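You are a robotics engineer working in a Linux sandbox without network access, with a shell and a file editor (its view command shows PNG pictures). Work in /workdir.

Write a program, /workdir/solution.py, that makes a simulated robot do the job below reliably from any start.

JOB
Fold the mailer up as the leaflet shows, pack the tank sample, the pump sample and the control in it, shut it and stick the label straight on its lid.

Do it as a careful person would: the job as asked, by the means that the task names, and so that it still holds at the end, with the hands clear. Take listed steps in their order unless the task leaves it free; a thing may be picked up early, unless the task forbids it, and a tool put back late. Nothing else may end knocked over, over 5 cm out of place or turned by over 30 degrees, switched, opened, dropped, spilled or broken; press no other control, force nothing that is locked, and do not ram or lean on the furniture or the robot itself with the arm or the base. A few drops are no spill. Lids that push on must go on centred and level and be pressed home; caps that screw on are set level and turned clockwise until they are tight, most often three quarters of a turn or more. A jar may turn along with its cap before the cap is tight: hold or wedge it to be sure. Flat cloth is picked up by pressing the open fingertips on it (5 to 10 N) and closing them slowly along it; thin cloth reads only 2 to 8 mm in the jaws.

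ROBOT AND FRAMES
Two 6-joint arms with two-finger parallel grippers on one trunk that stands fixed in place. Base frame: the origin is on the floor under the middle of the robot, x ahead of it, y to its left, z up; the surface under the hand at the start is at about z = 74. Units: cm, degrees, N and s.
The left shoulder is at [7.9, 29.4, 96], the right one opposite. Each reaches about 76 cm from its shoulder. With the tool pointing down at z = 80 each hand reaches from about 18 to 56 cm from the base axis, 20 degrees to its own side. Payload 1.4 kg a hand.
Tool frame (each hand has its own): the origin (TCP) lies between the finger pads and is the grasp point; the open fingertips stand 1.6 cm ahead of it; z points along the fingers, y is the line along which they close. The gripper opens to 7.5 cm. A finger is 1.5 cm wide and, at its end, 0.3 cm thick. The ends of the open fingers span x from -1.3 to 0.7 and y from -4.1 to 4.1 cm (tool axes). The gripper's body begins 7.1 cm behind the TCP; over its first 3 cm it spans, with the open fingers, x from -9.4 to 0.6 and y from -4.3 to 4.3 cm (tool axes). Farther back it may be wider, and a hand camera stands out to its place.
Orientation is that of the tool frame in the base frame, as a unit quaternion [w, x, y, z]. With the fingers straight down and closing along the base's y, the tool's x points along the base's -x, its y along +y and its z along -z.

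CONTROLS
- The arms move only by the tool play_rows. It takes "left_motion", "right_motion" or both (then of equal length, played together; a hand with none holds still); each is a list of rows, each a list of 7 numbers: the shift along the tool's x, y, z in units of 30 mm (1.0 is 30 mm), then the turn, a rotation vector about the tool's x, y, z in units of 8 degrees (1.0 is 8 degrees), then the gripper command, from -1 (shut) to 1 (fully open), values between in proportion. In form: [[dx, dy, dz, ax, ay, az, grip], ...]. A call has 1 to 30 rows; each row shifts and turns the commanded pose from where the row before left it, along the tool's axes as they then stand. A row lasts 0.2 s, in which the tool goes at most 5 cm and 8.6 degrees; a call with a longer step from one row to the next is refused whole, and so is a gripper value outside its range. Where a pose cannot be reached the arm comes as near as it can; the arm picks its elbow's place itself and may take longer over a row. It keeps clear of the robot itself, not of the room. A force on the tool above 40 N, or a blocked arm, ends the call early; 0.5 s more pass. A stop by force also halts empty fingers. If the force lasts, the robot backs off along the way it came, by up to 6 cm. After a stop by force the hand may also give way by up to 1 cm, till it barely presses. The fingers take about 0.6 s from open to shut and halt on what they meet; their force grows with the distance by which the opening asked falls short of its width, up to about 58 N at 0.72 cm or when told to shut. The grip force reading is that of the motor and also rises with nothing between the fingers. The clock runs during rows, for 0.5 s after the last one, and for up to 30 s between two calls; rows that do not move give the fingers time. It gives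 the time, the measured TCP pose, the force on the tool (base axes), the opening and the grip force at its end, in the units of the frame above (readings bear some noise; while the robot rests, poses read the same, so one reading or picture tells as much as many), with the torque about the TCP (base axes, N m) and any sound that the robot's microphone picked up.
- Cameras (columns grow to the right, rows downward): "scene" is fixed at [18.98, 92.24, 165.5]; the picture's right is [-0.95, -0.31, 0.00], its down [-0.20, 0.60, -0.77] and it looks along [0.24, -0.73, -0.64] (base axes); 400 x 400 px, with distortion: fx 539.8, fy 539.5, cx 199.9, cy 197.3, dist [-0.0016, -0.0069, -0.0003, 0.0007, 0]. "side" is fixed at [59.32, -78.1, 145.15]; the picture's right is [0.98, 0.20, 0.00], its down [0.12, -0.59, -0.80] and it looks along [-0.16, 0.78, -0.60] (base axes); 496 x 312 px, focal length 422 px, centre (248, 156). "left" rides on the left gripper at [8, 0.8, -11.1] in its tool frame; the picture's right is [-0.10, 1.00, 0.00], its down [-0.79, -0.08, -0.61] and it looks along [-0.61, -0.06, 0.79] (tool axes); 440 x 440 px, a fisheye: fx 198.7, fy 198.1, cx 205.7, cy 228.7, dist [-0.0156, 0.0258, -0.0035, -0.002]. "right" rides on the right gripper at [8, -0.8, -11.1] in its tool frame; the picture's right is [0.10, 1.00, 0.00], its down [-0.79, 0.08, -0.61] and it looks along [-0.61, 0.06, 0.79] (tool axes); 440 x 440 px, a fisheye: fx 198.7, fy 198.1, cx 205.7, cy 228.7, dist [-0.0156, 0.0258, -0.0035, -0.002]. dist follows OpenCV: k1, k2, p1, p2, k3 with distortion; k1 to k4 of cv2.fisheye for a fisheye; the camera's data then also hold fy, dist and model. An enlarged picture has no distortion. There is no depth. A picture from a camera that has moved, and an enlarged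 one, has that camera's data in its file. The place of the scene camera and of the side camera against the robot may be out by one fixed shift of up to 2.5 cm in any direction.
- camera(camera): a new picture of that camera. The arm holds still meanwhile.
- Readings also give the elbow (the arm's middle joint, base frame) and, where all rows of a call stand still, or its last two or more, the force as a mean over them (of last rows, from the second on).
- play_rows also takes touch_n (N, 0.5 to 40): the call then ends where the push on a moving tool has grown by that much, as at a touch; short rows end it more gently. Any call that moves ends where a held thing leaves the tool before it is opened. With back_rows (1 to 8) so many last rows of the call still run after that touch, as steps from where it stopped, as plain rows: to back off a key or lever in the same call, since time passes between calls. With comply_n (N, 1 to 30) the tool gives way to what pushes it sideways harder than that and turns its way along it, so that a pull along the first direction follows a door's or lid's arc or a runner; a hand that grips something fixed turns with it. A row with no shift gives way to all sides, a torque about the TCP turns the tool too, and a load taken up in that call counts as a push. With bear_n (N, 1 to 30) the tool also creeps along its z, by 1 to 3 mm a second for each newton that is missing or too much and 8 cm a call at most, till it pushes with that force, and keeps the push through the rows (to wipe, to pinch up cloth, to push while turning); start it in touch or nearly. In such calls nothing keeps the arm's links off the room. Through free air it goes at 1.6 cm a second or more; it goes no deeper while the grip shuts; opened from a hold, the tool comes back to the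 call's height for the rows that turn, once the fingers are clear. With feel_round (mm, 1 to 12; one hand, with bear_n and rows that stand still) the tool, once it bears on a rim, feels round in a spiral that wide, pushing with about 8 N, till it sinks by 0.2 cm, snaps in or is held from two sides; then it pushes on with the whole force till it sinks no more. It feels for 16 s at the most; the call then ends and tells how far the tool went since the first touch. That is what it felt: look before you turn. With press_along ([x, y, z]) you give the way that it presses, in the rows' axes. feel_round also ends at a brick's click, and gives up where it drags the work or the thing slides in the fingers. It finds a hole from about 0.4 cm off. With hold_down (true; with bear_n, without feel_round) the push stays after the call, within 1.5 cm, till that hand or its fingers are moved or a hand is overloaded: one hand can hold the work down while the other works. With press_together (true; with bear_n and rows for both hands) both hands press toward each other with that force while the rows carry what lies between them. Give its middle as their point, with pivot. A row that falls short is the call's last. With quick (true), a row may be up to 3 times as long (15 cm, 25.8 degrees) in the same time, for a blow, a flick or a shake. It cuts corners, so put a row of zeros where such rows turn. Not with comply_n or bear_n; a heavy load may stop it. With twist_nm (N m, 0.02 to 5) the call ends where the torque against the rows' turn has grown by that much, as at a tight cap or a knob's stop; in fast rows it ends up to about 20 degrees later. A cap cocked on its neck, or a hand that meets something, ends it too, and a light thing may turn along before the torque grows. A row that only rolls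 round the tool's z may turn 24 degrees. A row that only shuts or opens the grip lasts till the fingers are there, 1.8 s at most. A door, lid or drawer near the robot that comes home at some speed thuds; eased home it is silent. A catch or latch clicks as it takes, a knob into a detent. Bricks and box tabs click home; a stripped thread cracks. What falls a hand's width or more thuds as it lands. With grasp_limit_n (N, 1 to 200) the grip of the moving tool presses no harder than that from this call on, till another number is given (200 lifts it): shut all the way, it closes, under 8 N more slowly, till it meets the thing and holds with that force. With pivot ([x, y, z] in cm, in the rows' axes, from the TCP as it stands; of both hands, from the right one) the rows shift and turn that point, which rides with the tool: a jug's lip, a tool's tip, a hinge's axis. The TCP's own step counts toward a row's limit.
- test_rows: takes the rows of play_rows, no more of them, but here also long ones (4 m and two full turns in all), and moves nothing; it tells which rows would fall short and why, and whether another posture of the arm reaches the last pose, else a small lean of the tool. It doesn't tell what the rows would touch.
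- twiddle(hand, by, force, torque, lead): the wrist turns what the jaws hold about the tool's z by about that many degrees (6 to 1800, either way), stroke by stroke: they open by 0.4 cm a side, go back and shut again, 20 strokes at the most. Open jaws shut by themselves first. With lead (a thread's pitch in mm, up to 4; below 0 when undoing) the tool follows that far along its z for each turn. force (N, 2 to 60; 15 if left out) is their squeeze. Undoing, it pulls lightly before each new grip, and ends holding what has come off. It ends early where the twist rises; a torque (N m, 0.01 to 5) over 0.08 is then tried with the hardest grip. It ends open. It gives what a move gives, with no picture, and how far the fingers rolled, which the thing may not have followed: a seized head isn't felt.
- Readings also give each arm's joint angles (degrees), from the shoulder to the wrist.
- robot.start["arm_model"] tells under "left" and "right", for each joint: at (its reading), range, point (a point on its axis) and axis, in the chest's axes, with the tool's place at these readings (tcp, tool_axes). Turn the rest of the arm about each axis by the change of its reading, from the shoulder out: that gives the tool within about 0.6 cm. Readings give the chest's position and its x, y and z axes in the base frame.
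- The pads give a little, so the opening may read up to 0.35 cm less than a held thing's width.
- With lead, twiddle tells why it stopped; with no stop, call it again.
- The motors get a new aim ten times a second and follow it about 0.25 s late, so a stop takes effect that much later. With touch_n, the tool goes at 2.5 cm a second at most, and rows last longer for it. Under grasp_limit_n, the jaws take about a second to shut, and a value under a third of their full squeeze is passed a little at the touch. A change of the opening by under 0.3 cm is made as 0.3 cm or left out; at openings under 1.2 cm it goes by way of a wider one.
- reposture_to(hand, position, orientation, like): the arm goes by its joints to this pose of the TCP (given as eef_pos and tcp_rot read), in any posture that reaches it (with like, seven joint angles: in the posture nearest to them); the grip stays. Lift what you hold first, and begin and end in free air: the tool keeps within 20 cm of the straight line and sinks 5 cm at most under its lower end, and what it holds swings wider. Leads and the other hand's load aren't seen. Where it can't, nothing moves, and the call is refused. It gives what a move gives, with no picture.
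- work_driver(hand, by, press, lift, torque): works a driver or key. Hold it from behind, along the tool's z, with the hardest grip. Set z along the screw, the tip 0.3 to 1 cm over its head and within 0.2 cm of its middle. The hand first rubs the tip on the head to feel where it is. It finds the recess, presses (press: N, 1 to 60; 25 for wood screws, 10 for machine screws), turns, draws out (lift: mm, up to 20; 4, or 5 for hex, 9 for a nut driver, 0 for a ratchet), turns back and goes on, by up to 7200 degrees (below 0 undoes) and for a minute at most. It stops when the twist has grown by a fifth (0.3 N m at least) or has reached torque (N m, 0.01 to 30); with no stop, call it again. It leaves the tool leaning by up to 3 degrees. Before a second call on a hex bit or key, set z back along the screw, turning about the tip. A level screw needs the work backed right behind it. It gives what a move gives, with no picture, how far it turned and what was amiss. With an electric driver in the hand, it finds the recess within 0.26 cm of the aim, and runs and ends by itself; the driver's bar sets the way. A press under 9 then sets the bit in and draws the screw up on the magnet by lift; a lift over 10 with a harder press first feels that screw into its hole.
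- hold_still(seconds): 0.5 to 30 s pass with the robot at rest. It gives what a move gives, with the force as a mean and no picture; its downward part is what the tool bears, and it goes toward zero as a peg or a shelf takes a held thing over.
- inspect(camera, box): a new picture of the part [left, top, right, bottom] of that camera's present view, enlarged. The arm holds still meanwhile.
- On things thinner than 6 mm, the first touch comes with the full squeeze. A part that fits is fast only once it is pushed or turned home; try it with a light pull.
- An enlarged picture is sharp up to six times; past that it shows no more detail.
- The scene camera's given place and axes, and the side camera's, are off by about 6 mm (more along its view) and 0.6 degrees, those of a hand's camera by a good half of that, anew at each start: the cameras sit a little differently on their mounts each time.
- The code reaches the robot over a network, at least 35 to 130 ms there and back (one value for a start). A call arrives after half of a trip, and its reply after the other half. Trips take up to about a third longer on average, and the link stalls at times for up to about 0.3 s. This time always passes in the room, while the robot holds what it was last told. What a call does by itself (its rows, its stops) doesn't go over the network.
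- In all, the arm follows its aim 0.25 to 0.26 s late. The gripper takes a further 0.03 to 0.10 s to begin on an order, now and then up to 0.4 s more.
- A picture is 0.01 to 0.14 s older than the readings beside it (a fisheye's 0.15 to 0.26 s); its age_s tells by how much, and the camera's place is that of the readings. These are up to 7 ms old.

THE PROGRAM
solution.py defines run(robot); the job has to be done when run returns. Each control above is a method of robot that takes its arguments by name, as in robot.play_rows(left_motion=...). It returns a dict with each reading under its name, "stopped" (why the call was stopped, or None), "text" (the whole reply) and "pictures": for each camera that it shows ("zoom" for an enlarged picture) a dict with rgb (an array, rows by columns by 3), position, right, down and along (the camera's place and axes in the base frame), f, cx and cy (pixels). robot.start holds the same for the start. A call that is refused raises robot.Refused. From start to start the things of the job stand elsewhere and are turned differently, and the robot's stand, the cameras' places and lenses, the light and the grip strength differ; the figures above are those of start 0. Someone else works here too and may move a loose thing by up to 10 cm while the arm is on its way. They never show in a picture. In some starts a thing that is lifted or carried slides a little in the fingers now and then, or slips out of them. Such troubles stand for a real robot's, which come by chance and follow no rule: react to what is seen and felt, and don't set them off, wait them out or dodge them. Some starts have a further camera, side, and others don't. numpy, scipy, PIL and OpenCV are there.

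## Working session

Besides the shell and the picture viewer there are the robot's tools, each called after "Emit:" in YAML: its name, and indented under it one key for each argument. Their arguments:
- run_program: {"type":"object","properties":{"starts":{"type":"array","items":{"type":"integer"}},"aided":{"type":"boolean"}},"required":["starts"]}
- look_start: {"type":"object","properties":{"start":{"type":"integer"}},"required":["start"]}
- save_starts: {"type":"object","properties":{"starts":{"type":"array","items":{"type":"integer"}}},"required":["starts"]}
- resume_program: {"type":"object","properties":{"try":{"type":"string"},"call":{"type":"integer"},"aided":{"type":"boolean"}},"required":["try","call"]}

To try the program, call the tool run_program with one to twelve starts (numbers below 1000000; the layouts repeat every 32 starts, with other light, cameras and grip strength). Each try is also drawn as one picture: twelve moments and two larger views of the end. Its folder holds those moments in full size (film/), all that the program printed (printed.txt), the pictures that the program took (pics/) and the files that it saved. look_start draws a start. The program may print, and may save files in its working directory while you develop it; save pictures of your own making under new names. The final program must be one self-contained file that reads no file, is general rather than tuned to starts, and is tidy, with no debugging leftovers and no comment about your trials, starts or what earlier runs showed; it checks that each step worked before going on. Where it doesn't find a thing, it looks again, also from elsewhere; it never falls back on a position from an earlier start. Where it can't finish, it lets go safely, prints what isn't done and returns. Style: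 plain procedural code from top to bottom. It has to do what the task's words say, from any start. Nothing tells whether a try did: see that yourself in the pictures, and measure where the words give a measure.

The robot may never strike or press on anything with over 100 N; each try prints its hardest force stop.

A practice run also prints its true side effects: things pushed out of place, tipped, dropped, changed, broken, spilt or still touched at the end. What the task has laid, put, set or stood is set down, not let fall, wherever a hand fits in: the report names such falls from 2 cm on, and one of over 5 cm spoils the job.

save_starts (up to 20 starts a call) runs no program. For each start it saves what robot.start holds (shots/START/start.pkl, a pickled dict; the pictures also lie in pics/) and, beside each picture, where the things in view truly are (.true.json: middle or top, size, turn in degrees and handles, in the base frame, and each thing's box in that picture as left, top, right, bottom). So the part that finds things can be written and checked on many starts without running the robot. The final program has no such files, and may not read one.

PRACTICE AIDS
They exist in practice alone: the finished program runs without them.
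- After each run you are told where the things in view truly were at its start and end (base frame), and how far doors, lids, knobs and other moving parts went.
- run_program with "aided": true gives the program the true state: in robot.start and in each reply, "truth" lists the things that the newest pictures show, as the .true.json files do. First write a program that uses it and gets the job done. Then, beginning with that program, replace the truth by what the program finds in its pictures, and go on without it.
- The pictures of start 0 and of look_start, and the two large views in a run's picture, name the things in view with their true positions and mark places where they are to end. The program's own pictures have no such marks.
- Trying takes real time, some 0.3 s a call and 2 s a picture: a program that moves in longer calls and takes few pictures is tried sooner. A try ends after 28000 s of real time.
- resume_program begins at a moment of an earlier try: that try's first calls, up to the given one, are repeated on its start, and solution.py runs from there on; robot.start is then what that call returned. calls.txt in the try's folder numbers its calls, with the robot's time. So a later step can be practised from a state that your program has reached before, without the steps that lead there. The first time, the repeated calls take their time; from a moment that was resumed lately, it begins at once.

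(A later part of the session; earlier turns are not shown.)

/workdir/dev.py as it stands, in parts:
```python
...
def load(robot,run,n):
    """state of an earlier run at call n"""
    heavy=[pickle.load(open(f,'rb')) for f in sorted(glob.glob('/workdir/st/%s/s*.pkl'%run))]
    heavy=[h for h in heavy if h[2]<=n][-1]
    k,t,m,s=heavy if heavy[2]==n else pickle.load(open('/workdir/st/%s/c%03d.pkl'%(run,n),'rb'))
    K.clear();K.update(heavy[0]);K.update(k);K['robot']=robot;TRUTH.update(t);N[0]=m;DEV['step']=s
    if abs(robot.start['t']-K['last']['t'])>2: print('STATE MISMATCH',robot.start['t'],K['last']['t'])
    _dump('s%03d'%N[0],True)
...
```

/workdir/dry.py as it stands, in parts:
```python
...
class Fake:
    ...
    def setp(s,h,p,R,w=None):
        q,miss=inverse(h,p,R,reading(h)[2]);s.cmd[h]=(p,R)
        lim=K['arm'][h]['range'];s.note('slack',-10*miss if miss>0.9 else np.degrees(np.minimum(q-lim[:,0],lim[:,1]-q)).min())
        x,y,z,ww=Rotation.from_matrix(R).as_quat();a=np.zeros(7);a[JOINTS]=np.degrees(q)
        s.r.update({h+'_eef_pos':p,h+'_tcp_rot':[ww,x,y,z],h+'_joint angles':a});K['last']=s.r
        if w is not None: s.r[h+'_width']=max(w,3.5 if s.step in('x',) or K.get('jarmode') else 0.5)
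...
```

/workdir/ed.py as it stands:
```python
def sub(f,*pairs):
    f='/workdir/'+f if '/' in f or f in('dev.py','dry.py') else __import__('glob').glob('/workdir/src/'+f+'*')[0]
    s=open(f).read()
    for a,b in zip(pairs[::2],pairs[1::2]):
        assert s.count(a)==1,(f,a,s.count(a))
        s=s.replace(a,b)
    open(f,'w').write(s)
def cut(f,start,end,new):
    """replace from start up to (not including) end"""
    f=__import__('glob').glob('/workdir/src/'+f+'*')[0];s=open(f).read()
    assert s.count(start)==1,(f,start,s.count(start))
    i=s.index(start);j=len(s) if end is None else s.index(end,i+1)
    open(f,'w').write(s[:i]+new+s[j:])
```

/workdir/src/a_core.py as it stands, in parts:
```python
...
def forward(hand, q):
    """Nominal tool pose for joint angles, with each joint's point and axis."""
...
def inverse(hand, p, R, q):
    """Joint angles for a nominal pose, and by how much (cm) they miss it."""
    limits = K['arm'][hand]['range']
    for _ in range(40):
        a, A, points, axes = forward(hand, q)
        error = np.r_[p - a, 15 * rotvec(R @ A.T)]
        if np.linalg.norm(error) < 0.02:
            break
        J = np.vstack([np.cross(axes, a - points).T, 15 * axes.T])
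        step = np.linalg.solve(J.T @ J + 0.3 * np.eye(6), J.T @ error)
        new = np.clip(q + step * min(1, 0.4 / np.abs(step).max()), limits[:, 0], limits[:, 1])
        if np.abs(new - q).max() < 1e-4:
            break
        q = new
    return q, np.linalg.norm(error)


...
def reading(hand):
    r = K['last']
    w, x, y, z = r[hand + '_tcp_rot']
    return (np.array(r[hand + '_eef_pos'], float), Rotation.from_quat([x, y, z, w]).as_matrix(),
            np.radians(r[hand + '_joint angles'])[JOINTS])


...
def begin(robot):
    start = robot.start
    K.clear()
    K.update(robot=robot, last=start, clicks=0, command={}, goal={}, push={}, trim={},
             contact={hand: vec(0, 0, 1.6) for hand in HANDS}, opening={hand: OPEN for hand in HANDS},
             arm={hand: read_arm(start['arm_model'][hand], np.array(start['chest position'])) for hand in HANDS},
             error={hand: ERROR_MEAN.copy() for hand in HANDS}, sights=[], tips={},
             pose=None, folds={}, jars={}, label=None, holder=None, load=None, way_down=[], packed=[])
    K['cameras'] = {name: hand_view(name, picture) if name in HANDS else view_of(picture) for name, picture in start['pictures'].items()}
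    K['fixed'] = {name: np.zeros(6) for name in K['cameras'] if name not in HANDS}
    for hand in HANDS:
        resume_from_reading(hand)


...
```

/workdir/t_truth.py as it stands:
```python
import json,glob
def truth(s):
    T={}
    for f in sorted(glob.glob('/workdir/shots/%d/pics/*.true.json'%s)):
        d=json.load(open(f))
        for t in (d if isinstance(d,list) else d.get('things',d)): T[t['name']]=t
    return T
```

```bash
cd /workdir; python - <<'EOF'
from ed import *
sub('dry.py',"        lim=K['arm'][h]['range'];","""        if miss>0.9 and os.environ.get('V') and not s.log.get('v'):
            import traceback;s.log['v']={};print('MISS',h,p,np.degrees(reading(h)[2]),np.degrees(q),[(f.name,f.lineno) for f in traceback.extract_stack()[2:-4]])
        lim=K['arm'][h]['range'];""")
EOF
export OMP_NUM_THREADS=1; (V=1 python dry.py 6 0 > d1.txt 2>&1 &) ; V=1 python dry.py 15 31 2>&1 | grep MISS; sleep 1; grep MISS d1.txt; python - <<'EOF'
from t_truth import truth
for n in (6,15,31):
    T=truth(n);print(n,[(k,T[k]['centre'][:2],T[k]['yaw']) for k in('mailer','label','tank sample','pump sample','control')])
EOF
```

```text
MISS left [63.8 25.2 83] [-1.1 68.5 32.1 71.3 58.1 -83.3] [-0.5 69.7 32.1 69.1 57.1 -84.3] [('pack_jars', 104), ('g', 60), ('pack_jar', 128), ('pick_jar', 47), ('travel', 107), ('follow', 303)]
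MISS left [67 24.4 82.7] [-0.5 69.7 32.1 69.1 57.1 -84.3] [0.1 70.7 32.1 67.2 56.2 -85.5] [('pack_jars', 104), ('g', 60), ('pack_jar', 128), ('pick_jar', 47), ('travel', 107), ('follow', 303)]
MISS left [70.2 23.6 82.4] [0.1 70.7 32.1 67.2 56.2 -85.5] [0.6 71.6 32.1 65.3 55.3 -86.6] [('pack_jars', 104), ('g', 60), ('pack_jar', 128), ('pick_jar', 47), ('travel', 107), ('follow', 303)]
MISS left [70.2 23.6 82.4] [0.6 71.6 32.1 65.3 55.3 -86.6] [0.6 71.6 32.1 65.3 55.3 -86.6] [('pack_jars', 104), ('g', 60), ('pack_jar', 128), ('pick_jar', 47), ('travel', 107), ('follow', 303)]
MISS left [70.2 23 81.6] [0.6 71.6 32.1 65.3 55.3 -86.6] [1.1 72.4 32.1 64.2 55.3 -86] [('pack_jars', 104), ('g', 60), ('pack_jar', 128), ('pick_jar', 56), ('follow', 303)]
MISS left [70.3 22.4 80.7] [1.1 72.4 32.1 64.2 55.3 -86] [1.6 73.2 32.1 63.1 55.4 -85.4] [('pack_jars', 104), ('g', 60), ('pack_jar', 128), ('pick_jar', 56), ('follow', 303)]
MISS left [70.3 21.7 79.7] [1.6 73.2 32.1 63.1 55.4 -85.4] [2.3 74.2 32.1 61.7 55.4 -84.7] [('pack_jars', 104), ('g', 60), ('pack_jar', 128), ('pick_jar', 56), ('follow', 303)]
MISS left [70.4 21 78.7] [2.3 74.2 32.1 61.7 55.4 -84.7] [2.9 75.2 32.1 60.3 55.5 -83.9] [('pack_jars', 104), ('g', 60), ('pack_jar', 128), ('pick_jar', 56), ('follow', 303)]
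MISS left [70.5 20.3 77.7] [2.9 75.2 32.1 60.3 55.5 -83.9] [3.6 76.2 32.1 58.9 55.6 -83.1] [('pack_jars', 104), ('g', 60), ('pack_jar', 128), ('pick_jar', 56), ('follow', 303)]
MISS left [70.5 19.5 76.7] [3.6 76.2 32.1 58.9 55.6 -83.1] [4.2 77.3 32.1 57.5 55.7 -82.4] [('pack_jars', 104), ('g', 60), ('pack_jar', 128), ('pick_jar', 56), ('follow', 303)]
MISS left [70.5 19.5 76.7] [4.2 77.3 32.1 57.5 55.7 -82.4] [4.2 77.3 32.1 57.5 55.7 -82.4] [('pack_jars', 104), ('g', 60), ('pack_jar', 128), ('pick_jar', 57), ('set_jaws', 315), ('move', 307), ('follow', 303)]
MISS left [70.5 19.5 76.7] [4.2 77.3 32.1 57.5 55.7 -82.4] [4.2 77.3 32.1 57.5 55.7 -82.4] [('pack_jars', 104), ('g', 60), ('pack_jar', 128), ('pick_jar', 57), ('set_jaws', 315), ('move', 307), ('follow', 303)]
MISS left [70.5 19.5 76.7] [4.2 77.3 32.1 57.5 55.7 -82.4] [4.2 77.3 32.1 57.5 55.7 -82.4] [('pack_jars', 104), ('g', 60), ('pack_jar', 128), ('pick_jar', 57), ('set_jaws', 315), ('move', 307), ('follow', 303)]
MISS left [70.5 19.5 76.7] [4.2 77.3 32.1 57.5 55.7 -82.4] [4.2 77.3 32.1 57.5 55.7 -82.4] [('pack_jars', 104), ('g', 60), ('pack_jar', 128), ('pick_jar', 57), ('set_jaws', 315), ('move', 307), ('follow', 303)]
MISS left [70.5 19.5 76.7] [4.2 77.3 32.1 57.5 55.7 -82.4] [4.2 77.3 32.1 57.5 55.7 -82.4] [('pack_jars', 104), ('g', 60), ('pack_jar', 128), ('pick_jar', 57), ('set_jaws', 315), ('move', 307), ('follow', 303)]
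MISS left [70.5 19.6 77.8] [4.2 77.3 32.1 57.5 55.7 -82.4] [4.2 76.1 32.1 58.5 55.7 -82.4] [('pack_jars', 104), ('g', 60), ('pack_jar', 132), ('<lambda>', 64), ('carry_jar', 72), ('follow', 303)]
MISS left [70.5 19.6 79] [4.2 76.1 32.1 58.5 55.7 -82.4] [4.2 75 32.1 59.6 55.7 -82.3] [('pack_jars', 104), ('g', 60), ('pack_jar', 132), ('<lambda>', 64), ('carry_jar', 72), ('follow', 303)]
MISS left [70.6 19.6 80.1] [4.2 75 32.1 59.6 55.7 -82.3] [4.2 73.9 32.1 60.6 55.6 -82.3] [('pack_jars', 104), ('g', 60), ('pack_jar', 132), ('<lambda>', 64), ('carry_jar', 72), ('follow', 303)]
MISS left [70.6 19.6 81.3] [4.2 73.9 32.1 60.6 55.6 -82.3] [4.2 72.8 32.1 61.6 55.6 -82.3] [('pack_jars', 104), ('g', 60), ('pack_jar', 132), ('<lambda>', 64), ('carry_jar', 72), ('follow', 303)]
MISS left [68.5 19.5 81.3] [4.2 72.8 32.1 61.6 55.6 -82.3] [4.4 72.5 32.1 63 55.6 -82.6] [('pack_jars', 104), ('g', 60), ('pack_jar', 132), ('<lambda>', 64), ('carry_jar', 73), ('follow', 303)]
MISS left [66.4 19.5 81.3] [4.4 72.5 32.1 63 55.6 -82.6] [4.5 72.1 32.1 64.5 55.5 -82.9] [('pack_jars', 104), ('g', 60), ('pack_jar', 132), ('<lambda>', 64), ('carry_jar', 73), ('follow', 303)]
MISS left [64.3 19.4 81.3] [4.5 72.1 32.1 64.5 55.5 -82.9] [4.7 71.8 32.1 65.9 55.5 -83.2] [('pack_jars', 104), ('g', 60), ('pack_jar', 132), ('<lambda>', 64), ('carry_jar', 73), ('follow', 303)]
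MISS left [62.3 19.4 81.4] [4.7 71.8 32.1 65.9 55.5 -83.2] [4.9 71.4 32.1 67.3 55.5 -83.4] [('pack_jars', 104), ('g', 60), ('pack_jar', 132), ('<lambda>', 64), ('carry_jar', 73), ('follow', 303)]
MISS right [38.7 1.2 74.9] [47 81.3 30.5 86.5 83.2 -74.4] [46.8 86.3 16.8 88 84 -74.3] [('lift_front_wall', 33), ('pry_front_wall', 141), ('follow', 303)]
MISS right [34.3 -1.2 68.8] [47.6 82 41.7 80.7 80 -75.6] [47.3 95.1 17 88 79.7 -76.2] [('lift_front_wall', 33), ('pry_front_wall', 138), ('follow', 303)]
MISS right [33.2 -2.4 67.9] [47.3 95.1 17 88 79.7 -76.2] [47 92.9 24.9 88 79.3 -76.6] [('lift_front_wall', 33), ('pry_front_wall', 138), ('follow', 303)]
MISS right [32.5 -3.3 67] [47 92.9 24.9 88 79.3 -76.6] [46.7 94.9 24.9 84.8 78.8 -77] [('lift_front_wall', 33), ('pry_front_wall', 138), ('follow', 303)]
MISS right [32.7 -3.3 67] [46.7 94.9 24.9 84.8 78.8 -77] [46.4 95 24.9 83.1 78.5 -77.7] [('lift_front_wall', 33), ('pry_front_wall', 138), ('follow', 303)]
MISS right [32.9 -3.2 67.1] [46.4 95 24.9 83.1 78.5 -77.7] [46.1 95 24.9 82.2 78.2 -78.4] [('lift_front_wall', 33), ('pry_front_wall', 138), ('follow', 303)]
MISS right [34.1 -2.3 68.7] [46.1 95 24.9 82.2 78.2 -78.4] [46 92.4 24.9 82 78.6 -78.3] [('lift_front_wall', 33), ('pry_front_wall', 141), ('follow', 303)]
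MISS right [35.4 -1.4 70.2] [46 92.4 24.9 82 78.6 -78.3] [45.8 90 24.9 81.8 79 -78.2] [('lift_front_wall', 33), ('pry_front_wall', 141), ('follow', 303)]
MISS right [36.6 -0.5 71.7] [45.8 90 24.9 81.8 79 -78.2] [45.6 87.6 24.9 81.5 79.5 -78.1] [('lift_front_wall', 33), ('pry_front_wall', 141), ('follow', 303)]
MISS right [37.9 0.5 73.2] [45.6 87.6 24.9 81.5 79.5 -78.1] [45.5 85.4 24.9 81.1 80 -78] [('lift_front_wall', 33), ('pry_front_wall', 141), ('follow', 303)]
MISS right [39.1 1.4 74.7] [45.5 85.4 24.9 81.1 80 -78] [45.3 83.4 24.9 80.7 80.4 -78] [('lift_front_wall', 33), ('pry_front_wall', 141), ('follow', 303)]
MISS right [37.2 0.3 78.3] [45.3 83.4 24.9 80.7 80.4 -78] [46.1 78.9 24.9 83.3 80.2 -77.2] [('lift_front_wall', 33), ('pry_front_wall', 142), ('follow', 303)]
MISS right [36.9 0.1 79.6] [46.1 78.9 24.9 83.3 80.2 -77.2] [46.7 76.9 24.9 88 81.7 -75.5] [('lift_front_wall', 33), ('pry_front_wall', 142), ('follow', 303)]
MISS right [36.7 0.1 80.7] [46.7 76.9 24.9 88 81.7 -75.5] [47.4 71.3 34.9 88 83.3 -73.8] [('lift_front_wall', 33), ('pry_front_wall', 142), ('follow', 303)]
MISS right [34.5 -1.4 69.1] [46.7 81 41.3 82.2 79.3 -77.6] [46.7 102.6 2 88 79.2 -77.5] [('lift_front_wall', 33), ('pry_front_wall', 138), ('follow', 303)]
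MISS right [34 -2 68.3] [46.7 102.6 2 88 79.2 -77.5] [46.4 103.9 2 88 78.8 -77.9] [('lift_front_wall', 33), ('pry_front_wall', 138), ('follow', 303)]
MISS right [33.9 -2.3 68.2] [46.4 103.9 2 88 78.8 -77.9] [46.1 104.4 2 88 78.5 -78.6] [('lift_front_wall', 33), ('pry_front_wall', 138), ('follow', 303)]
MISS right [34.9 -1.6 69.5] [46.1 104.4 2 88 78.5 -78.6] [46 102.3 2 88 78.9 -78.4] [('lift_front_wall', 33), ('pry_front_wall', 141), ('follow', 303)]
MISS right [36 -0.8 70.8] [46 102.3 2 88 78.9 -78.4] [45.8 100.3 2 88 79.3 -78.3] [('lift_front_wall', 33), ('pry_front_wall', 141), ('follow', 303)]
MISS right [37.1 -0.1 72.1] [45.8 100.3 2 88 79.3 -78.3] [45.6 98.3 2 88 79.7 -78.2] [('lift_front_wall', 33), ('pry_front_wall', 141), ('follow', 303)]
MISS right [38.2 0.7 73.4] [45.6 98.3 2 88 79.7 -78.2] [45.5 96.3 2 88 80.1 -78] [('lift_front_wall', 33), ('pry_front_wall', 141), ('follow', 303)]
MISS right [39.3 1.5 74.8] [45.5 96.3 2 88 80.1 -78] [45.3 94.5 2 88 80.6 -77.9] [('lift_front_wall', 33), ('pry_front_wall', 141), ('follow', 303)]
MISS right [37.3 0.4 78.2] [45.3 94.5 2 88 80.6 -77.9] [46.1 90.4 2 88 80.4 -77.1] [('lift_front_wall', 33), ('pry_front_wall', 142), ('follow', 303)]
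MISS right [37.1 0.2 79.5] [46.1 90.4 2 88 80.4 -77.1] [46.7 88.8 2 88 81.8 -75.5] [('lift_front_wall', 33), ('pry_front_wall', 142), ('follow', 303)]
MISS right [36.8 0 80.8] [46.7 88.8 2 88 81.8 -75.5] [47.4 90.3 2 88 83.4 -73.8] [('lift_front_wall', 33), ('pry_front_wall', 142), ('follow', 303)]
MISS right [36.5 -0.1 82.1] [47.4 90.3 2 88 83.4 -73.8] [48.2 118 2 88 85.3 -72] [('lift_front_wall', 33), ('pry_front_wall', 142), ('follow', 303)]
MISS right [36.3 -0.3 83.4] [48.2 118 2 88 85.3 -72] [49.1 118 2 88 87.5 -70.4] [('lift_front_wall', 33), ('pry_front_wall', 142), ('follow', 303)]
MISS right [36 -0.4 84.8] [49.1 118 2 88 87.5 -70.4] [50.2 118 2 88 89.9 -68.8] [('lift_front_wall', 33), ('pry_front_wall', 142), ('follow', 303)]
MISS right [36 -0.4 84.8] [50.2 118 2 88 89.9 -68.8] [50.2 118 2 88 90.1 -68.7] [('lift_front_wall', 33), ('pry_front_wall', 142), ('follow', 303)]
MISS right [36.2 -0.3 82.7] [50.2 118 2 88 90.1 -68.7] [50.2 118 2 88 90.1 -68.8] [('lift_front_wall', 33), ('pry_front_wall', 131), ('travel', 107), ('follow', 303)]
MISS right [36.3 -0.2 80.7] [50.2 118 2 88 90.1 -68.8] [50.2 118 2 88 90.2 -68.9] [('lift_front_wall', 33), ('pry_front_wall', 131), ('travel', 107), ('follow', 303)]
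MISS right [36.3 -0.2 77.2] [50.2 118 2 88 90.2 -68.9] [50.2 118 2 88 90.2 -68.9] [('lift_front_wall', 33), ('pry_front_wall', 131), ('travel', 107), ('follow', 303)]
MISS right [36.3 -0.2 76.8] [50.2 118 2 88 90.2 -68.9] [50.2 118 2 88 90.2 -68.9] [('lift_front_wall', 33), ('pry_front_wall', 132), ('move', 307), ('follow', 303)]
MISS right [36.2 -0.1 76.4] [50.2 118 2 88 90.2 -68.9] [50.2 118 2 88 90.2 -68.9] [('lift_front_wall', 33), ('pry_front_wall', 132), ('move', 307), ('follow', 303)]
MISS right [35.4 -0.7 75] [50.2 118 2 88 90.2 -68.9] [50.2 118 2 88 89.1 -69] [('lift_front_wall', 33), ('pry_front_wall', 135), ('follow', 303)]
MISS right [34.5 -1.4 73.6] [50.2 118 2 88 89.1 -69] [50.2 118 2 88 88.1 -69.2] [('lift_front_wall', 33), ('pry_front_wall', 135), ('follow', 303)]
MISS right [33.5 -2 72.2] [50.2 118 2 88 88.1 -69.2] [50.2 118 2 88 87 -69.3] [('lift_front_wall', 33), ('pry_front_wall', 135), ('follow', 303)]
MISS right [32.6 -2.6 70.9] [50.2 118 2 88 87 -69.3] [50.2 118 2 88 86 -69.5] [('lift_front_wall', 33), ('pry_front_wall', 135), ('follow', 303)]
MISS right [32.6 -2.6 70.9] [50.2 118 2 88 86 -69.5] [50.2 118 2 88 86 -69.5] [('lift_front_wall', 33), ('pry_front_wall', 135), ('follow', 303)]
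MISS right [32.8 -2.5 70.8] [50.2 118 2 88 86 -69.5] [50.2 118 2 88 86 -69.5] [('lift_front_wall', 33), ('pry_front_wall', 136), ('follow', 303)]
MISS right [32.8 -2.5 70.8] [50.2 118 2 88 86 -69.5] [50.2 118 2 88 86 -69.5] [('lift_front_wall', 33), ('pry_front_wall', 136), ('follow', 303)]
MISS right [32.2 -2.8 69.6] [50.2 118 2 88 86 -69.5] [49.7 118 2 88 84.1 -70.5] [('lift_front_wall', 33), ('pry_front_wall', 138), ('follow', 303)]
MISS right [31.7 -3 68.4] [49.7 118 2 88 84.1 -70.5] [49.3 118 2 88 82.4 -71.5] [('lift_front_wall', 33), ('pry_front_wall', 138), ('follow', 303)]
MISS right [32.3 -2.5 68.6] [49.3 118 2 88 82.4 -71.5] [48.9 118 2 88 81.9 -72.2] [('lift_front_wall', 33), ('pry_front_wall', 138), ('follow', 303)]
MISS right [33 -2.1 68.8] [48.9 118 2 88 81.9 -72.2] [48.5 118 2 88 81.4 -73] [('lift_front_wall', 33), ('pry_front_wall', 138), ('follow', 303)]
MISS right [33.6 -1.5 68.9] [48.5 118 2 88 81.4 -73] [48.1 118 2 88 81 -73.8] [('lift_front_wall', 33), ('pry_front_wall', 138), ('follow', 303)]
MISS right [34.2 -1.1 68.9] [48.1 118 2 88 81 -73.8] [47.8 118 2 88 80.6 -74.6] [('lift_front_wall', 33), ('pry_front_wall', 138), ('follow', 303)]
MISS right [34.9 -0.5 68.9] [47.8 118 2 88 80.6 -74.6] [47.4 118 2 88 80.2 -75.5] [('lift_front_wall', 33), ('pry_front_wall', 138), ('follow', 303)]
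MISS right [34.4 -1.3 68.2] [47.4 118 2 88 80.2 -75.5] [47.2 100.1 8.5 88 79.9 -76] [('lift_front_wall', 33), ('pry_front_wall', 138), ('follow', 303)]
MISS right [34.7 -1.1 68.4] [47.2 100.1 8.5 88 79.9 -76] [46.9 100.2 8.5 88 79.6 -76.8] [('lift_front_wall', 33), ('pry_front_wall', 138), ('follow', 303)]
MISS right [34.5 -1.5 68.3] [46.9 100.2 8.5 88 79.6 -76.8] [46.6 100.7 8.5 88 79.2 -77.3] [('lift_front_wall', 33), ('pry_front_wall', 138), ('follow', 303)]
MISS right [34.3 -1.9 68] [46.6 100.7 8.5 88 79.2 -77.3] [46.3 101.4 8.5 88 78.9 -77.9] [('lift_front_wall', 33), ('pry_front_wall', 138), ('follow', 303)]
MISS right [34.3 -2 67.9] [46.3 101.4 8.5 88 78.9 -77.9] [46.1 101.8 8.5 88 78.6 -78.5] [('lift_front_wall', 33), ('pry_front_wall', 138), ('follow', 303)]
MISS right [35.3 -1.3 69.3] [46.1 101.8 8.5 88 78.6 -78.5] [45.9 99.7 8.5 88 79 -78.4] [('lift_front_wall', 33), ('pry_front_wall', 141), ('follow', 303)]
MISS right [36.4 -0.6 70.6] [45.9 99.7 8.5 88 79 -78.4] [45.7 97.7 8.5 88 79.4 -78.2] [('lift_front_wall', 33), ('pry_front_wall', 141), ('follow', 303)]
MISS right [37.4 0.2 72] [45.7 97.7 8.5 88 79.4 -78.2] [45.6 95.7 8.5 88 79.9 -78.1] [('lift_front_wall', 33), ('pry_front_wall', 141), ('follow', 303)]
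MISS right [38.5 0.9 73.4] [45.6 95.7 8.5 88 79.9 -78.1] [45.4 93.7 8.5 88 80.3 -77.9] [('lift_front_wall', 33), ('pry_front_wall', 141), ('follow', 303)]
MISS right [39.7 1.7 74.7] [45.4 93.7 8.5 88 80.3 -77.9] [45.3 91.8 8.5 88 80.8 -77.8] [('lift_front_wall', 33), ('pry_front_wall', 141), ('follow', 303)]
MISS right [37.6 0.6 78.1] [45.3 91.8 8.5 88 80.8 -77.8] [46 87.8 8.5 88 80.6 -77] [('lift_front_wall', 33), ('pry_front_wall', 142), ('follow', 303)]
MISS right [37.3 0.4 79.5] [46 87.8 8.5 88 80.6 -77] [46.6 86.1 8.5 88 82 -75.4] [('lift_front_wall', 33), ('pry_front_wall', 142), ('follow', 303)]
MISS right [37.1 0.2 80.7] [46.6 86.1 8.5 88 82 -75.4] [47.3 86.4 2 88 83.6 -73.8] [('lift_front_wall', 33), ('pry_front_wall', 142), ('follow', 303)]
MISS right [36.8 0.1 82.1] [47.3 86.4 2 88 83.6 -73.8] [48.1 118 2 88 85.4 -72.1] [('lift_front_wall', 33), ('pry_front_wall', 142), ('follow', 303)]
MISS right [36.6 -0.1 83.4] [48.1 118 2 88 85.4 -72.1] [49 118 2 88 87.6 -70.5] [('lift_front_wall', 33), ('pry_front_wall', 142), ('follow', 303)]
MISS right [36.3 -0.2 84.7] [49 118 2 88 87.6 -70.5] [50 118 2 88 89.9 -68.9] [('lift_front_wall', 33), ('pry_front_wall', 142), ('follow', 303)]
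MISS right [36.3 -0.2 84.7] [50 118 2 88 89.9 -68.9] [50.1 118 2 88 90.1 -68.9] [('lift_front_wall', 33), ('pry_front_wall', 142), ('follow', 303)]
MISS right [36.4 -0.8 85] [50.1 118 2 88 90.1 -68.9] [49 118 2 88 88.6 -70.2] [('raise_back_wall', 44), ('tip_and_fork', 161), ('travel', 107), ('follow', 303)]
MISS right [36.3 -1.4 85.3] [49 118 2 88 88.6 -70.2] [47.8 118 2 88 86.8 -71.6] [('raise_back_wall', 44), ('tip_and_fork', 161), ('travel', 107), ('follow', 303)]
MISS right [36.1 -2.1 85.6] [47.8 118 2 88 86.8 -71.6] [46.7 118 2 88 85 -73.1] [('raise_back_wall', 44), ('tip_and_fork', 161), ('travel', 107), ('follow', 303)]
MISS right [35.8 -2.8 85.9] [46.7 118 2 88 85 -73.1] [45.5 118 2 88 83.2 -74.6] [('raise_back_wall', 44), ('tip_and_fork', 161), ('travel', 107), ('follow', 303)]
< truncated lines 93-1077 >
...), ('hold_lid', 17), ('travel', 107), ('follow', 303)]
MISS left [40.1 6.2 81.1] [30.7 118 2 88 66.8 -58.2] [30.6 118 2 88 66.7 -58.4] [('fold_right_wing', 113), ('hold_lid', 17), ('travel', 107), ('follow', 303)]
MISS left [39.9 6.4 78.3] [30.6 118 2 88 66.7 -58.4] [30.4 118 2 88 66.6 -58.6] [('fold_right_wing', 113), ('hold_lid', 17), ('travel', 107), ('follow', 303)]
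MISS left [39.6 6.7 75.5] [30.4 118 2 88 66.6 -58.6] [30.3 118 2 88 66.5 -58.7] [('fold_right_wing', 113), ('hold_lid', 17), ('travel', 107), ('follow', 303)]
MISS left [39.4 6.9 72.8] [30.3 118 2 88 66.5 -58.7] [30.1 118 2 88 66.4 -58.9] [('fold_right_wing', 113), ('hold_lid', 17), ('travel', 107), ('follow', 303)]
MISS left [39.2 7.2 70] [30.1 118 2 88 66.4 -58.9] [30 118 2 88 66.4 -59] [('fold_right_wing', 113), ('hold_lid', 17), ('travel', 107), ('follow', 303)]
MISS left [38.9 7.4 67.3] [30 118 2 88 66.4 -59] [29.8 118 2 88 66.3 -59.1] [('fold_right_wing', 113), ('hold_lid', 17), ('travel', 107), ('follow', 303)]
MISS left [38.7 7.7 64.5] [29.8 118 2 88 66.3 -59.1] [29.7 118 2 88 66.3 -59.3] [('fold_right_wing', 113), ('hold_lid', 17), ('travel', 107), ('follow', 303)]
MISS left [38.5 7.9 61.7] [29.7 118 2 88 66.3 -59.3] [29.6 118 2 88 66.4 -59.4] [('fold_right_wing', 113), ('hold_lid', 17), ('travel', 107), ('follow', 303)]
MISS left [42.9 7.7 65.1] [27.3 105.5 6.2 88 65.6 -61.5] [26.6 103.8 5.4 88 65.3 -62.2] [('fold_right_wing', 113), ('hold_lid', 17), ('travel', 107), ('follow', 303)]
MISS left [43.8 7.8 66.8] [26.6 103.8 5.4 88 65.3 -62.2] [25.9 103.6 2 88 65.1 -62.9] [('fold_right_wing', 113), ('hold_lid', 17), ('travel', 107), ('follow', 303)]
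MISS left [44.7 7.9 68.4] [25.9 103.6 2 88 65.1 -62.9] [25.2 102.5 2 88 64.8 -63.6] [('fold_right_wing', 113), ('hold_lid', 17), ('travel', 107), ('follow', 303)]
MISS left [45.5 8.2 69.9] [25.2 102.5 2 88 64.8 -63.6] [24.4 101.9 2 88 64.6 -64.2] [('fold_right_wing', 113), ('hold_lid', 17), ('travel', 107), ('follow', 303)]
MISS left [46.2 8.4 71.5] [24.4 101.9 2 88 64.6 -64.2] [23.7 118 2 88 64.2 -65.2] [('fold_right_wing', 113), ('hold_lid', 17), ('travel', 107), ('follow', 303)]
MISS left [46.8 8.7 73.2] [23.7 118 2 88 64.2 -65.2] [23 118 2 88 64 -66] [('fold_right_wing', 113), ('hold_lid', 17), ('travel', 107), ('follow', 303)]
MISS left [47.4 9 74.8] [23 118 2 88 64 -66] [22.3 118 2 88 63.7 -66.8] [('fold_right_wing', 113), ('hold_lid', 17), ('travel', 107), ('follow', 303)]
MISS left [47.7 9.5 76.5] [22.3 118 2 88 63.7 -66.8] [21.5 118 2 88 63.4 -67.6] [('fold_right_wing', 113), ('hold_lid', 17), ('travel', 107), ('follow', 303)]
MISS left [48.1 9.9 78.1] [21.5 118 2 88 63.4 -67.6] [20.8 118 2 88 63.1 -68.4] [('fold_right_wing', 113), ('hold_lid', 17), ('travel', 107), ('follow', 303)]
MISS left [48.2 10.4 79.7] [20.8 118 2 88 63.1 -68.4] [20.1 118 2 88 62.8 -69.2] [('fold_right_wing', 113), ('hold_lid', 17), ('travel', 107), ('follow', 303)]
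MISS left [48.4 10.9 81.3] [20.1 118 2 88 62.8 -69.2] [19.3 118 2 88 62.5 -70.1] [('fold_right_wing', 113), ('hold_lid', 17), ('travel', 107), ('follow', 303)]
MISS left [48.4 11.4 82.8] [19.3 118 2 88 62.5 -70.1] [18.6 118 2 88 62.2 -70.9] [('fold_right_wing', 113), ('hold_lid', 17), ('travel', 107), ('follow', 303)]
MISS left [48.4 12 84.3] [18.6 118 2 88 62.2 -70.9] [17.8 118 2 88 61.9 -71.8] [('fold_right_wing', 113), ('hold_lid', 17), ('travel', 107), ('follow', 303)]
MISS left [48.2 12.6 85.8] [17.8 118 2 88 61.9 -71.8] [17.1 118 2 88 61.6 -72.7] [('fold_right_wing', 113), ('hold_lid', 17), ('travel', 107), ('follow', 303)]
MISS left [48 13.2 87.2] [17.1 118 2 88 61.6 -72.7] [16.3 118 2 88 61.2 -73.6] [('fold_right_wing', 113), ('hold_lid', 17), ('travel', 107), ('follow', 303)]
MISS left [47.2 14.4 89.8] [16.3 118 2 88 61.2 -73.6] [14.9 118 2 88 60.6 -75.4] [('fold_right_wing', 113), ('hold_lid', 17), ('travel', 107), ('follow', 303)]
MISS left [46.2 15.7 92.2] [14.9 118 2 88 60.6 -75.4] [13.4 118 2 88 60 -77.2] [('fold_right_wing', 113), ('hold_lid', 17), ('travel', 107), ('follow', 303)]
MISS left [46.2 13.6 92.2] [13.4 118 2 88 60 -77.2] [15.6 118 2 88 59.6 -74.7] [('fold_right_wing', 113), ('hold_lid', 17), ('travel', 107), ('follow', 303)]
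MISS left [46.1 11.6 92.1] [15.6 118 2 88 59.6 -74.7] [18.2 118 2 88 59.8 -71.6] [('fold_right_wing', 113), ('hold_lid', 17), ('travel', 107), ('follow', 303)]
MISS left [46.1 10.2 92.1] [18.2 118 2 88 59.8 -71.6] [20.1 118 2 88 60.3 -69.4] [('fold_right_wing', 113), ('hold_lid', 18), ('follow', 303)]
MISS left [46.1 8.8 92] [20.1 118 2 88 60.3 -69.4] [21.9 118 2 88 60.6 -67.3] [('fold_right_wing', 113), ('hold_lid', 18), ('follow', 303)]
MISS left [46.1 7.4 91.9] [21.9 118 2 88 60.6 -67.3] [23.6 118 2 88 61 -65.3] [('fold_right_wing', 113), ('hold_lid', 18), ('follow', 303)]
MISS left [46.1 6 91.8] [23.6 118 2 88 61 -65.3] [25.3 118 2 88 61.4 -63.3] [('fold_right_wing', 113), ('hold_lid', 18), ('follow', 303)]
MISS left [46.1 4.6 91.7] [25.3 118 2 88 61.4 -63.3] [26.9 118 2 88 61.9 -61.4] [('fold_right_wing', 113), ('hold_lid', 18), ('follow', 303)]
MISS left [46.1 3.4 91.1] [26.9 118 2 88 61.9 -61.4] [28.3 118 2 88 62.3 -59.8] [('fold_right_wing', 113), ('hold_lid', 18), ('follow', 303)]
MISS left [46.1 2.3 90.5] [28.3 118 2 88 62.3 -59.8] [29.5 118 2 88 62.7 -58.4] [('fold_right_wing', 113), ('hold_lid', 18), ('follow', 303)]
MISS left [46 1.2 89.9] [29.5 118 2 88 62.7 -58.4] [30.8 118 2 88 63.1 -56.9] [('fold_right_wing', 113), ('hold_lid', 18), ('follow', 303)]
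MISS left [46 0 89.3] [30.8 118 2 88 63.1 -56.9] [32 118 2 88 63.4 -55.6] [('fold_right_wing', 113), ('hold_lid', 18), ('follow', 303)]
MISS left [46 0 89.3] [32 118 2 88 63.4 -55.6] [32 118 2 88 63.5 -55.5] [('fold_right_wing', 113), ('hold_lid', 18), ('follow', 303)]
MISS left [46 0 89.3] [32 118 2 88 63.5 -55.5] [32 118 2 88 63.5 -55.5] [('fold_right_wing', 113), ('hold_lid', 20), ('follow', 303)]
MISS left [46 0 89.3] [32 118 2 88 63.5 -55.5] [32 118 2 88 63.5 -55.5] [('fold_right_wing', 113), ('hold_lid', 20), ('follow', 303)]
MISS left [46 0 89.3] [32 118 2 88 63.5 -55.5] [32 118 2 88 63.5 -55.5] [('fold_right_wing', 113), ('hold_lid', 20), ('follow', 303)]
MISS left [46 0 89.3] [32 118 2 88 63.5 -55.5] [32 118 2 88 63.5 -55.5] [('fold_right_wing', 113), ('hold_lid', 20), ('follow', 303)]
MISS left [46 0 89.3] [32 118 2 88 63.5 -55.5] [32 118 2 88 63.5 -55.5] [('fold_right_wing', 113), ('hold_lid', 20), ('follow', 303)]
MISS left [46 0.3 88.3] [32 118 2 88 63.5 -55.5] [31.9 118 2 88 63.9 -56.5] [('fold_right_wing', 113), ('hold_lid', 22), ('shift', 311), ('move', 307), ('follow', 303)]
MISS left [46.1 0.5 87.3] [31.9 118 2 88 63.9 -56.5] [31.8 118 2 88 64.1 -57.5] [('fold_right_wing', 113), ('hold_lid', 22), ('shift', 311), ('move', 307), ('follow', 303)]
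MISS left [46.1 0.5 87.3] [31.8 118 2 88 64.1 -57.5] [31.8 118 2 88 64.1 -57.5] [('fold_right_wing', 114), ('crease_wing', 39), ('sweep', 218)]
MISS left [46.1 0.5 87.3] [31.8 118 2 88 64.1 -57.5] [31.8 118 2 88 64.1 -57.5] [('fold_right_wing', 114), ('crease_wing', 39), ('sweep', 218)]
MISS left [46.1 0.5 87.3] [31.8 118 2 88 64.1 -57.5] [31.8 118 2 88 64.1 -57.5] [('fold_right_wing', 114), ('crease_wing', 39), ('sweep', 218)]
MISS left [46.1 0.5 87.3] [31.8 118 2 88 64.1 -57.5] [31.8 118 2 88 64.1 -57.5] [('fold_right_wing', 114), ('crease_wing', 39), ('sweep', 218)]
MISS left [46.1 0.5 87.3] [31.8 118 2 88 64.1 -57.5] [31.8 118 2 88 64.1 -57.5] [('fold_right_wing', 114), ('crease_wing', 39), ('sweep', 218)]
MISS left [46.1 0.5 87.3] [31.8 118 2 88 64.1 -57.5] [31.8 118 2 88 64.1 -57.5] [('fold_right_wing', 114), ('crease_wing', 39), ('sweep', 218)]
MISS left [46.1 0.5 87.3] [31.8 118 2 88 64.1 -57.5] [31.8 118 2 88 64.1 -57.5] [('fold_right_wing', 114), ('crease_wing', 39), ('sweep', 218)]
MISS left [46.1 0.5 87.3] [31.8 118 2 88 64.1 -57.5] [31.8 118 2 88 64.1 -57.5] [('fold_right_wing', 114), ('crease_wing', 39), ('sweep', 218)]
MISS left [46.1 0.5 87.3] [31.8 118 2 88 64.1 -57.5] [31.8 118 2 88 64 -57.5] [('fold_right_wing', 114), ('crease_wing', 39), ('sweep', 218)]
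MISS left [46.1 0.5 87.3] [31.8 118 2 88 64 -57.5] [31.8 118 2 88 64 -57.5] [('fold_right_wing', 114), ('crease_wing', 39), ('sweep', 218)]
MISS left [46 0.5 87.3] [31.8 118 2 88 64 -57.5] [31.8 118 2 88 64 -57.5] [('fold_right_wing', 114), ('crease_wing', 39), ('sweep', 218)]
MISS left [46 0.5 87.3] [31.8 118 2 88 64 -57.5] [31.8 118 2 88 64 -57.5] [('fold_right_wing', 114), ('crease_wing', 39), ('sweep', 218)]
MISS left [46 0.5 87.3] [31.8 118 2 88 64 -57.5] [31.8 118 2 88 64 -57.5] [('fold_right_wing', 114), ('crease_wing', 39), ('sweep', 218)]
MISS left [46.1 0.5 87.3] [31.8 118 2 88 64 -57.5] [31.8 118 2 88 64 -57.5] [('fold_right_wing', 114), ('crease_wing', 39), ('sweep', 218)]
MISS left [46.1 0.5 87.3] [31.8 118 2 88 64 -57.5] [31.8 118 2 88 64 -57.5] [('fold_right_wing', 114), ('crease_wing', 39), ('sweep', 218)]
MISS left [46.1 0.5 87.3] [31.8 118 2 88 64 -57.5] [31.8 118 2 88 64 -57.5] [('fold_right_wing', 114), ('crease_wing', 39), ('sweep', 218)]
MISS left [46.1 0.5 87.3] [31.8 118 2 88 64 -57.5] [31.8 118 2 88 64 -57.5] [('fold_right_wing', 114), ('crease_wing', 39), ('sweep', 218)]
MISS left [46.1 0.5 87.3] [31.8 118 2 88 64 -57.5] [31.8 118 2 88 64 -57.5] [('fold_right_wing', 114), ('crease_wing', 39), ('sweep', 218)]
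MISS left [46.1 0.5 87.3] [31.8 118 2 88 64 -57.5] [31.8 118 2 88 64 -57.5] [('fold_right_wing', 114), ('crease_wing', 39), ('sweep', 218)]
MISS left [46.1 0.5 87.3] [31.8 118 2 88 64 -57.5] [31.8 118 2 88 64 -57.5] [('fold_right_wing', 114), ('crease_wing', 39), ('sweep', 218)]
MISS left [46.1 0.5 87.3] [31.8 118 2 88 64 -57.5] [31.8 118 2 88 64 -57.5] [('fold_right_wing', 114), ('crease_wing', 39), ('sweep', 218)]
MISS left [46.1 0.5 87.3] [31.8 118 2 88 64 -57.5] [31.8 118 2 88 64 -57.5] [('fold_right_wing', 114), ('crease_wing', 40), ('ease_off', 227)]
MISS left [46.1 0.5 87.3] [31.8 118 2 88 64 -57.5] [31.8 118 2 88 64 -57.5] [('fold_right_wing', 114), ('crease_wing', 40), ('ease_off', 227)]
MISS left [46.1 0.5 87.3] [31.8 118 2 88 64 -57.5] [31.8 118 2 88 64 -57.5] [('fold_right_wing', 114), ('crease_wing', 40), ('ease_off', 227)]
MISS left [46.1 0.5 87.3] [31.8 118 2 88 64 -57.5] [31.8 118 2 88 64 -57.5] [('fold_right_wing', 114), ('crease_wing', 40), ('ease_off', 227)]
MISS left [46.1 0.5 87.3] [31.8 118 2 88 64 -57.5] [31.8 118 2 88 64 -57.5] [('fold_right_wing', 114), ('crease_wing', 40), ('ease_off', 227)]
MISS left [46.1 0.5 87.3] [31.8 118 2 88 64 -57.5] [31.8 118 2 88 64 -57.5] [('fold_right_wing', 114), ('crease_wing', 40), ('ease_off', 227)]
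MISS left [46.1 0.5 87.3] [31.8 118 2 88 64 -57.5] [31.8 118 2 88 64 -57.5] [('fold_right_wing', 114), ('crease_wing', 40), ('ease_off', 227)]
MISS left [46.1 0.5 87.3] [31.8 118 2 88 64 -57.5] [31.8 118 2 88 64 -57.5] [('fold_right_wing', 114), ('crease_wing', 40), ('ease_off', 227)]
MISS left [46.1 0.5 87.3] [31.8 118 2 88 64 -57.5] [31.8 118 2 88 64 -57.5] [('fold_right_wing', 114), ('crease_wing', 40), ('ease_off', 227)]
MISS left [46 0.3 88.3] [31.8 118 2 88 64 -57.5] [31.9 118 2 88 63.7 -56.6] [('fold_right_wing', 115), ('leave_lid', 26), ('shift', 311), ('move', 307), ('follow', 303)]
MISS left [46 0 89.3] [31.9 118 2 88 63.7 -56.6] [32 118 2 88 63.5 -55.6] [('fold_right_wing', 115), ('leave_lid', 26), ('shift', 311), ('move', 307), ('follow', 303)]
MISS left [46 0 89.3] [32 118 2 88 63.5 -55.6] [32 118 2 88 63.5 -55.6] [('fold_right_wing', 115), ('leave_lid', 27), ('follow', 303)]
MISS left [46.1 1.5 90.1] [32 118 2 88 63.5 -55.6] [30.5 118 2 88 63.4 -57.3] [('fold_right_wing', 115), ('leave_lid', 27), ('follow', 303)]
MISS left [46.1 3 90.9] [30.5 118 2 88 63.4 -57.3] [28.9 118 2 88 63 -59.2] [('fold_right_wing', 115), ('leave_lid', 27), ('follow', 303)]
MISS left [46.1 4.6 91.7] [28.9 118 2 88 63 -59.2] [27.2 118 2 88 62.5 -61.2] [('fold_right_wing', 115), ('leave_lid', 27), ('follow', 303)]
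MISS left [46.1 6.3 91.8] [27.2 118 2 88 62.5 -61.2] [25.3 118 2 88 62.1 -63.5] [('fold_right_wing', 115), ('leave_lid', 27), ('follow', 303)]
MISS left [46.1 8.1 91.9] [25.3 118 2 88 62.1 -63.5] [23.2 118 2 88 61.7 -65.9] [('fold_right_wing', 115), ('leave_lid', 27), ('follow', 303)]
MISS left [46.1 9.9 92] [23.2 118 2 88 61.7 -65.9] [21 118 2 88 61.3 -68.4] [('fold_right_wing', 115), ('leave_lid', 27), ('follow', 303)]
MISS left [46.1 11.6 92.1] [21 118 2 88 61.3 -68.4] [18.8 118 2 88 60.9 -70.9] [('fold_right_wing', 115), ('leave_lid', 27), ('follow', 303)]
MISS left [46.2 13.6 92.1] [18.8 118 2 88 60.9 -70.9] [16.3 118 2 88 60.5 -73.9] [('fold_right_wing', 115), ('leave_lid', 27), ('follow', 303)]
MISS left [46.2 15.7 92.2] [16.3 118 2 88 60.5 -73.9] [13.6 118 2 88 60.2 -77] [('fold_right_wing', 115), ('leave_lid', 27), ('follow', 303)]
MISS left [45.9 15.7 89.4] [13.6 118 2 88 60.2 -77] [13.1 118 2 88 59.3 -77.8] [('shut_lid', 121), ('take_wing', 63), ('travel', 107), ('follow', 303)]
MISS left [45.7 15.8 86.6] [13.1 118 2 88 59.3 -77.8] [12.9 118 2 88 58.9 -78.1] [('shut_lid', 121), ('take_wing', 63), ('travel', 107), ('follow', 303)]
MISS left [45.5 15.9 83.8] [12.9 118 2 88 58.9 -78.1] [12.7 118 2 88 58.5 -78.5] [('shut_lid', 121), ('take_wing', 63), ('travel', 107), ('follow', 303)]
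MISS left [45.3 15.9 81] [12.7 118 2 88 58.5 -78.5] [12.6 118 2 88 58.1 -78.8] [('shut_lid', 121), ('take_wing', 63), ('travel', 107), ('follow', 303)]
MISS left [45 16 78.3] [12.6 118 2 88 58.1 -78.8] [12.4 118 2 88 57.7 -79.2] [('shut_lid', 121), ('take_wing', 63), ('travel', 107), ('follow', 303)]
MISS left [44.8 16.1 75.5] [12.4 118 2 88 57.7 -79.2] [12.3 118 2 88 57.4 -79.5] [('shut_lid', 121), ('take_wing', 63), ('travel', 107), ('follow', 303)]
MISS left [44.6 16.2 72.7] [12.3 118 2 88 57.4 -79.5] [12.1 118 2 88 57.1 -79.9] [('shut_lid', 121), ('take_wing', 63), ('travel', 107), ('follow', 303)]
MISS left [44.4 16.2 69.9] [12.1 118 2 88 57.1 -79.9] [12 118 2 88 56.8 -80.2] [('shut_lid', 121), ('take_wing', 63), ('travel', 107), ('follow', 303)]
MISS left [44.1 16.3 67.1] [12 118 2 88 56.8 -80.2] [11.9 118 2 88 56.5 -80.6] [('shut_lid', 121), ('take_wing', 63), ('travel', 107), ('follow', 303)]
MISS left [43.9 16.4 64.4] [11.9 118 2 88 56.5 -80.6] [11.7 118 2 88 56.2 -80.9] [('shut_lid', 121), ('take_wing', 63), ('travel', 107), ('follow', 303)]
MISS left [43.7 16.4 61.6] [11.7 118 2 88 56.2 -80.9] [11.6 118 2 88 56 -81.3] [('shut_lid', 121), ('take_wing', 63), ('travel', 107), ('follow', 303)]
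6 [('mailer', [40.6, 0.7], -109.0), ('label', [53.0, -24.7], -93.0), ('tank sample', [51.2, 33.7], 10.0), ('pump sample', [72.1, 21.6], -64.0), ('control', [38.3, 25.3], -142.0)]
15 [('mailer', [45.7, 1.9], 137.0), ('label', [43.2, -32.4], -83.0), ('tank sample', [70.3, 19.6], -100.0), ('pump sample', [58.8, 23.3], -12.0), ('control', [49.0, 36.2], 74.0)]
31 [('mailer', [46.7, 11.0], -82.0), ('label', [62.7, -10.9], -101.0), ('tank sample', [50.8, 34.6], -157.0), ('pump sample', [44.9, 41.2], 112.0), ('control', [57.1, 46.4], -44.0)]
```

```bash
cd /workdir; python - <<'EOF'
from ed import *
sub('dry.py',"not s.log.get('v')","'v' not in s.log")
from dev import *
class R_: pass
r=R_();r.start=pickle.load(open(f'shots/6/start.pkl','rb'));begin(r)
print(r.start['arm_model']['left']['at'],r.start['arm_model']['left']['range'])
for e in (2,10,20,30,40,50):
    p,R,P,A=forward('left',np.radians([0,60,e,0,90,0]));print(e,np.linalg.norm(P[3]-P[1]))
print(P)
q=np.radians([-1.1,68.5,32.1,71.3,58.1,-83.3]);p,R,_,_=forward('left',q);print(p)
print(inverse('left',p+vec(3,0,0),R,q))
EOF
```

```text
[12.38, 8.62, 0.0, 101.13, 70.41, 89.77, 12.47] [[-148.0, 173.0], [-88.0, 118.0], [0.0, 0.0], [2.0, 175.0], [-88.0, 88.0], [2.0, 178.0], [-118.0, 118.0]]
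2 51.34806872994084
10 51.59227083679245
20 51.54422091184536
30 51.10409416840683
40 50.27524562864881
50 49.06399400771885
[[6.02 30 91.9]
 [8.02 30 95.99]
 [30.88 30 109.18]
 [55.95 30 106.45]
 [64.26 30 107.63]
 [66.23 30 102.71]]
[60.7 25.98 83.39]
(array([-0.02, 1.21, 0.56, 1.2, 1.02, -1.44]), np.float64(1.91417280141235))
```

```bash
cd /workdir; python - <<'EOF'
from ed import *
sub('a_','''        step = np.linalg.solve(J.T @ J + 0.3 * np.eye(6), J.T @ error)
''','''        pull = J.T @ error
        J[:, (q <= limits[:, 0]) & (pull < 0) | (q >= limits[:, 1]) & (pull > 0)] = 0
        step = np.linalg.solve(J.T @ J + (0.3 + 8 * np.linalg.norm(error)) * np.eye(6), J.T @ error)
''')
EOF
export OMP_NUM_THREADS=1; (V=1 python dry.py 6 0 > d1.txt 2>&1 &) ; V=1 python dry.py 15 31 2>&1 | cut -c1-330| head -20; sleep 1; cat d1.txt | cut -c1-330 | head -20
```

```text
15 w[40.5 0 -90] p[34.5 -2 -90] r[40.5 2 -100] l[40.5 -2 -90] l[40.5 0 -90] drag[34.5 -2 -90] t=605 calls=305 pics=110 peeks=0 swing=[0, 25] cpu=12
      fold_right_sid:feeder=0.5 pack_jars:arms=-1.9 shut_lid:slack=2.8 
31 w[40.5 0 -90] p[39 -2 -90] r[40.5 0 -90] l[40.5 -2 -90] l[40.5 0 -90] drag[39 -2 -90] t=590 calls=299 pics=108 peeks=0 swing=[50, 0] cpu=10
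      lift_front_wal:slack=0.0 pack_jars:arms=-2.0 shut_lid:slack=2.7 stick_label:trunk=0.4 
6 w[40.5 2 -90] p[36 0 -100] r[39 4 -80] l[40.5 -2 -90] l[40.5 0 -90] c[52 28] drag[36 0 -100] t=614 calls=313 pics=113 peeks=0 swing=[0, 50] cpu=10
      fold_right_ear:feeder=0.4 pack_jars:arms=-2.0 shut_lid:slack=2.7 stick_label:trunk=0.4 
0 w[40.5 0 -90] p[36 -4 -90] r[40.5 2 -80] l[40.5 -2 -90] l[40.5 0 -90] p[52 26] t=595 calls=304 pics=102 peeks=0 swing=[50, 0] cpu=8
      lift_front_wal:slack=1.5 fold_right_ear:slack=0.2 pack_jars:arms=-2.0 shut_lid:slack=2.7 stick_label:trunk=0.4 
```

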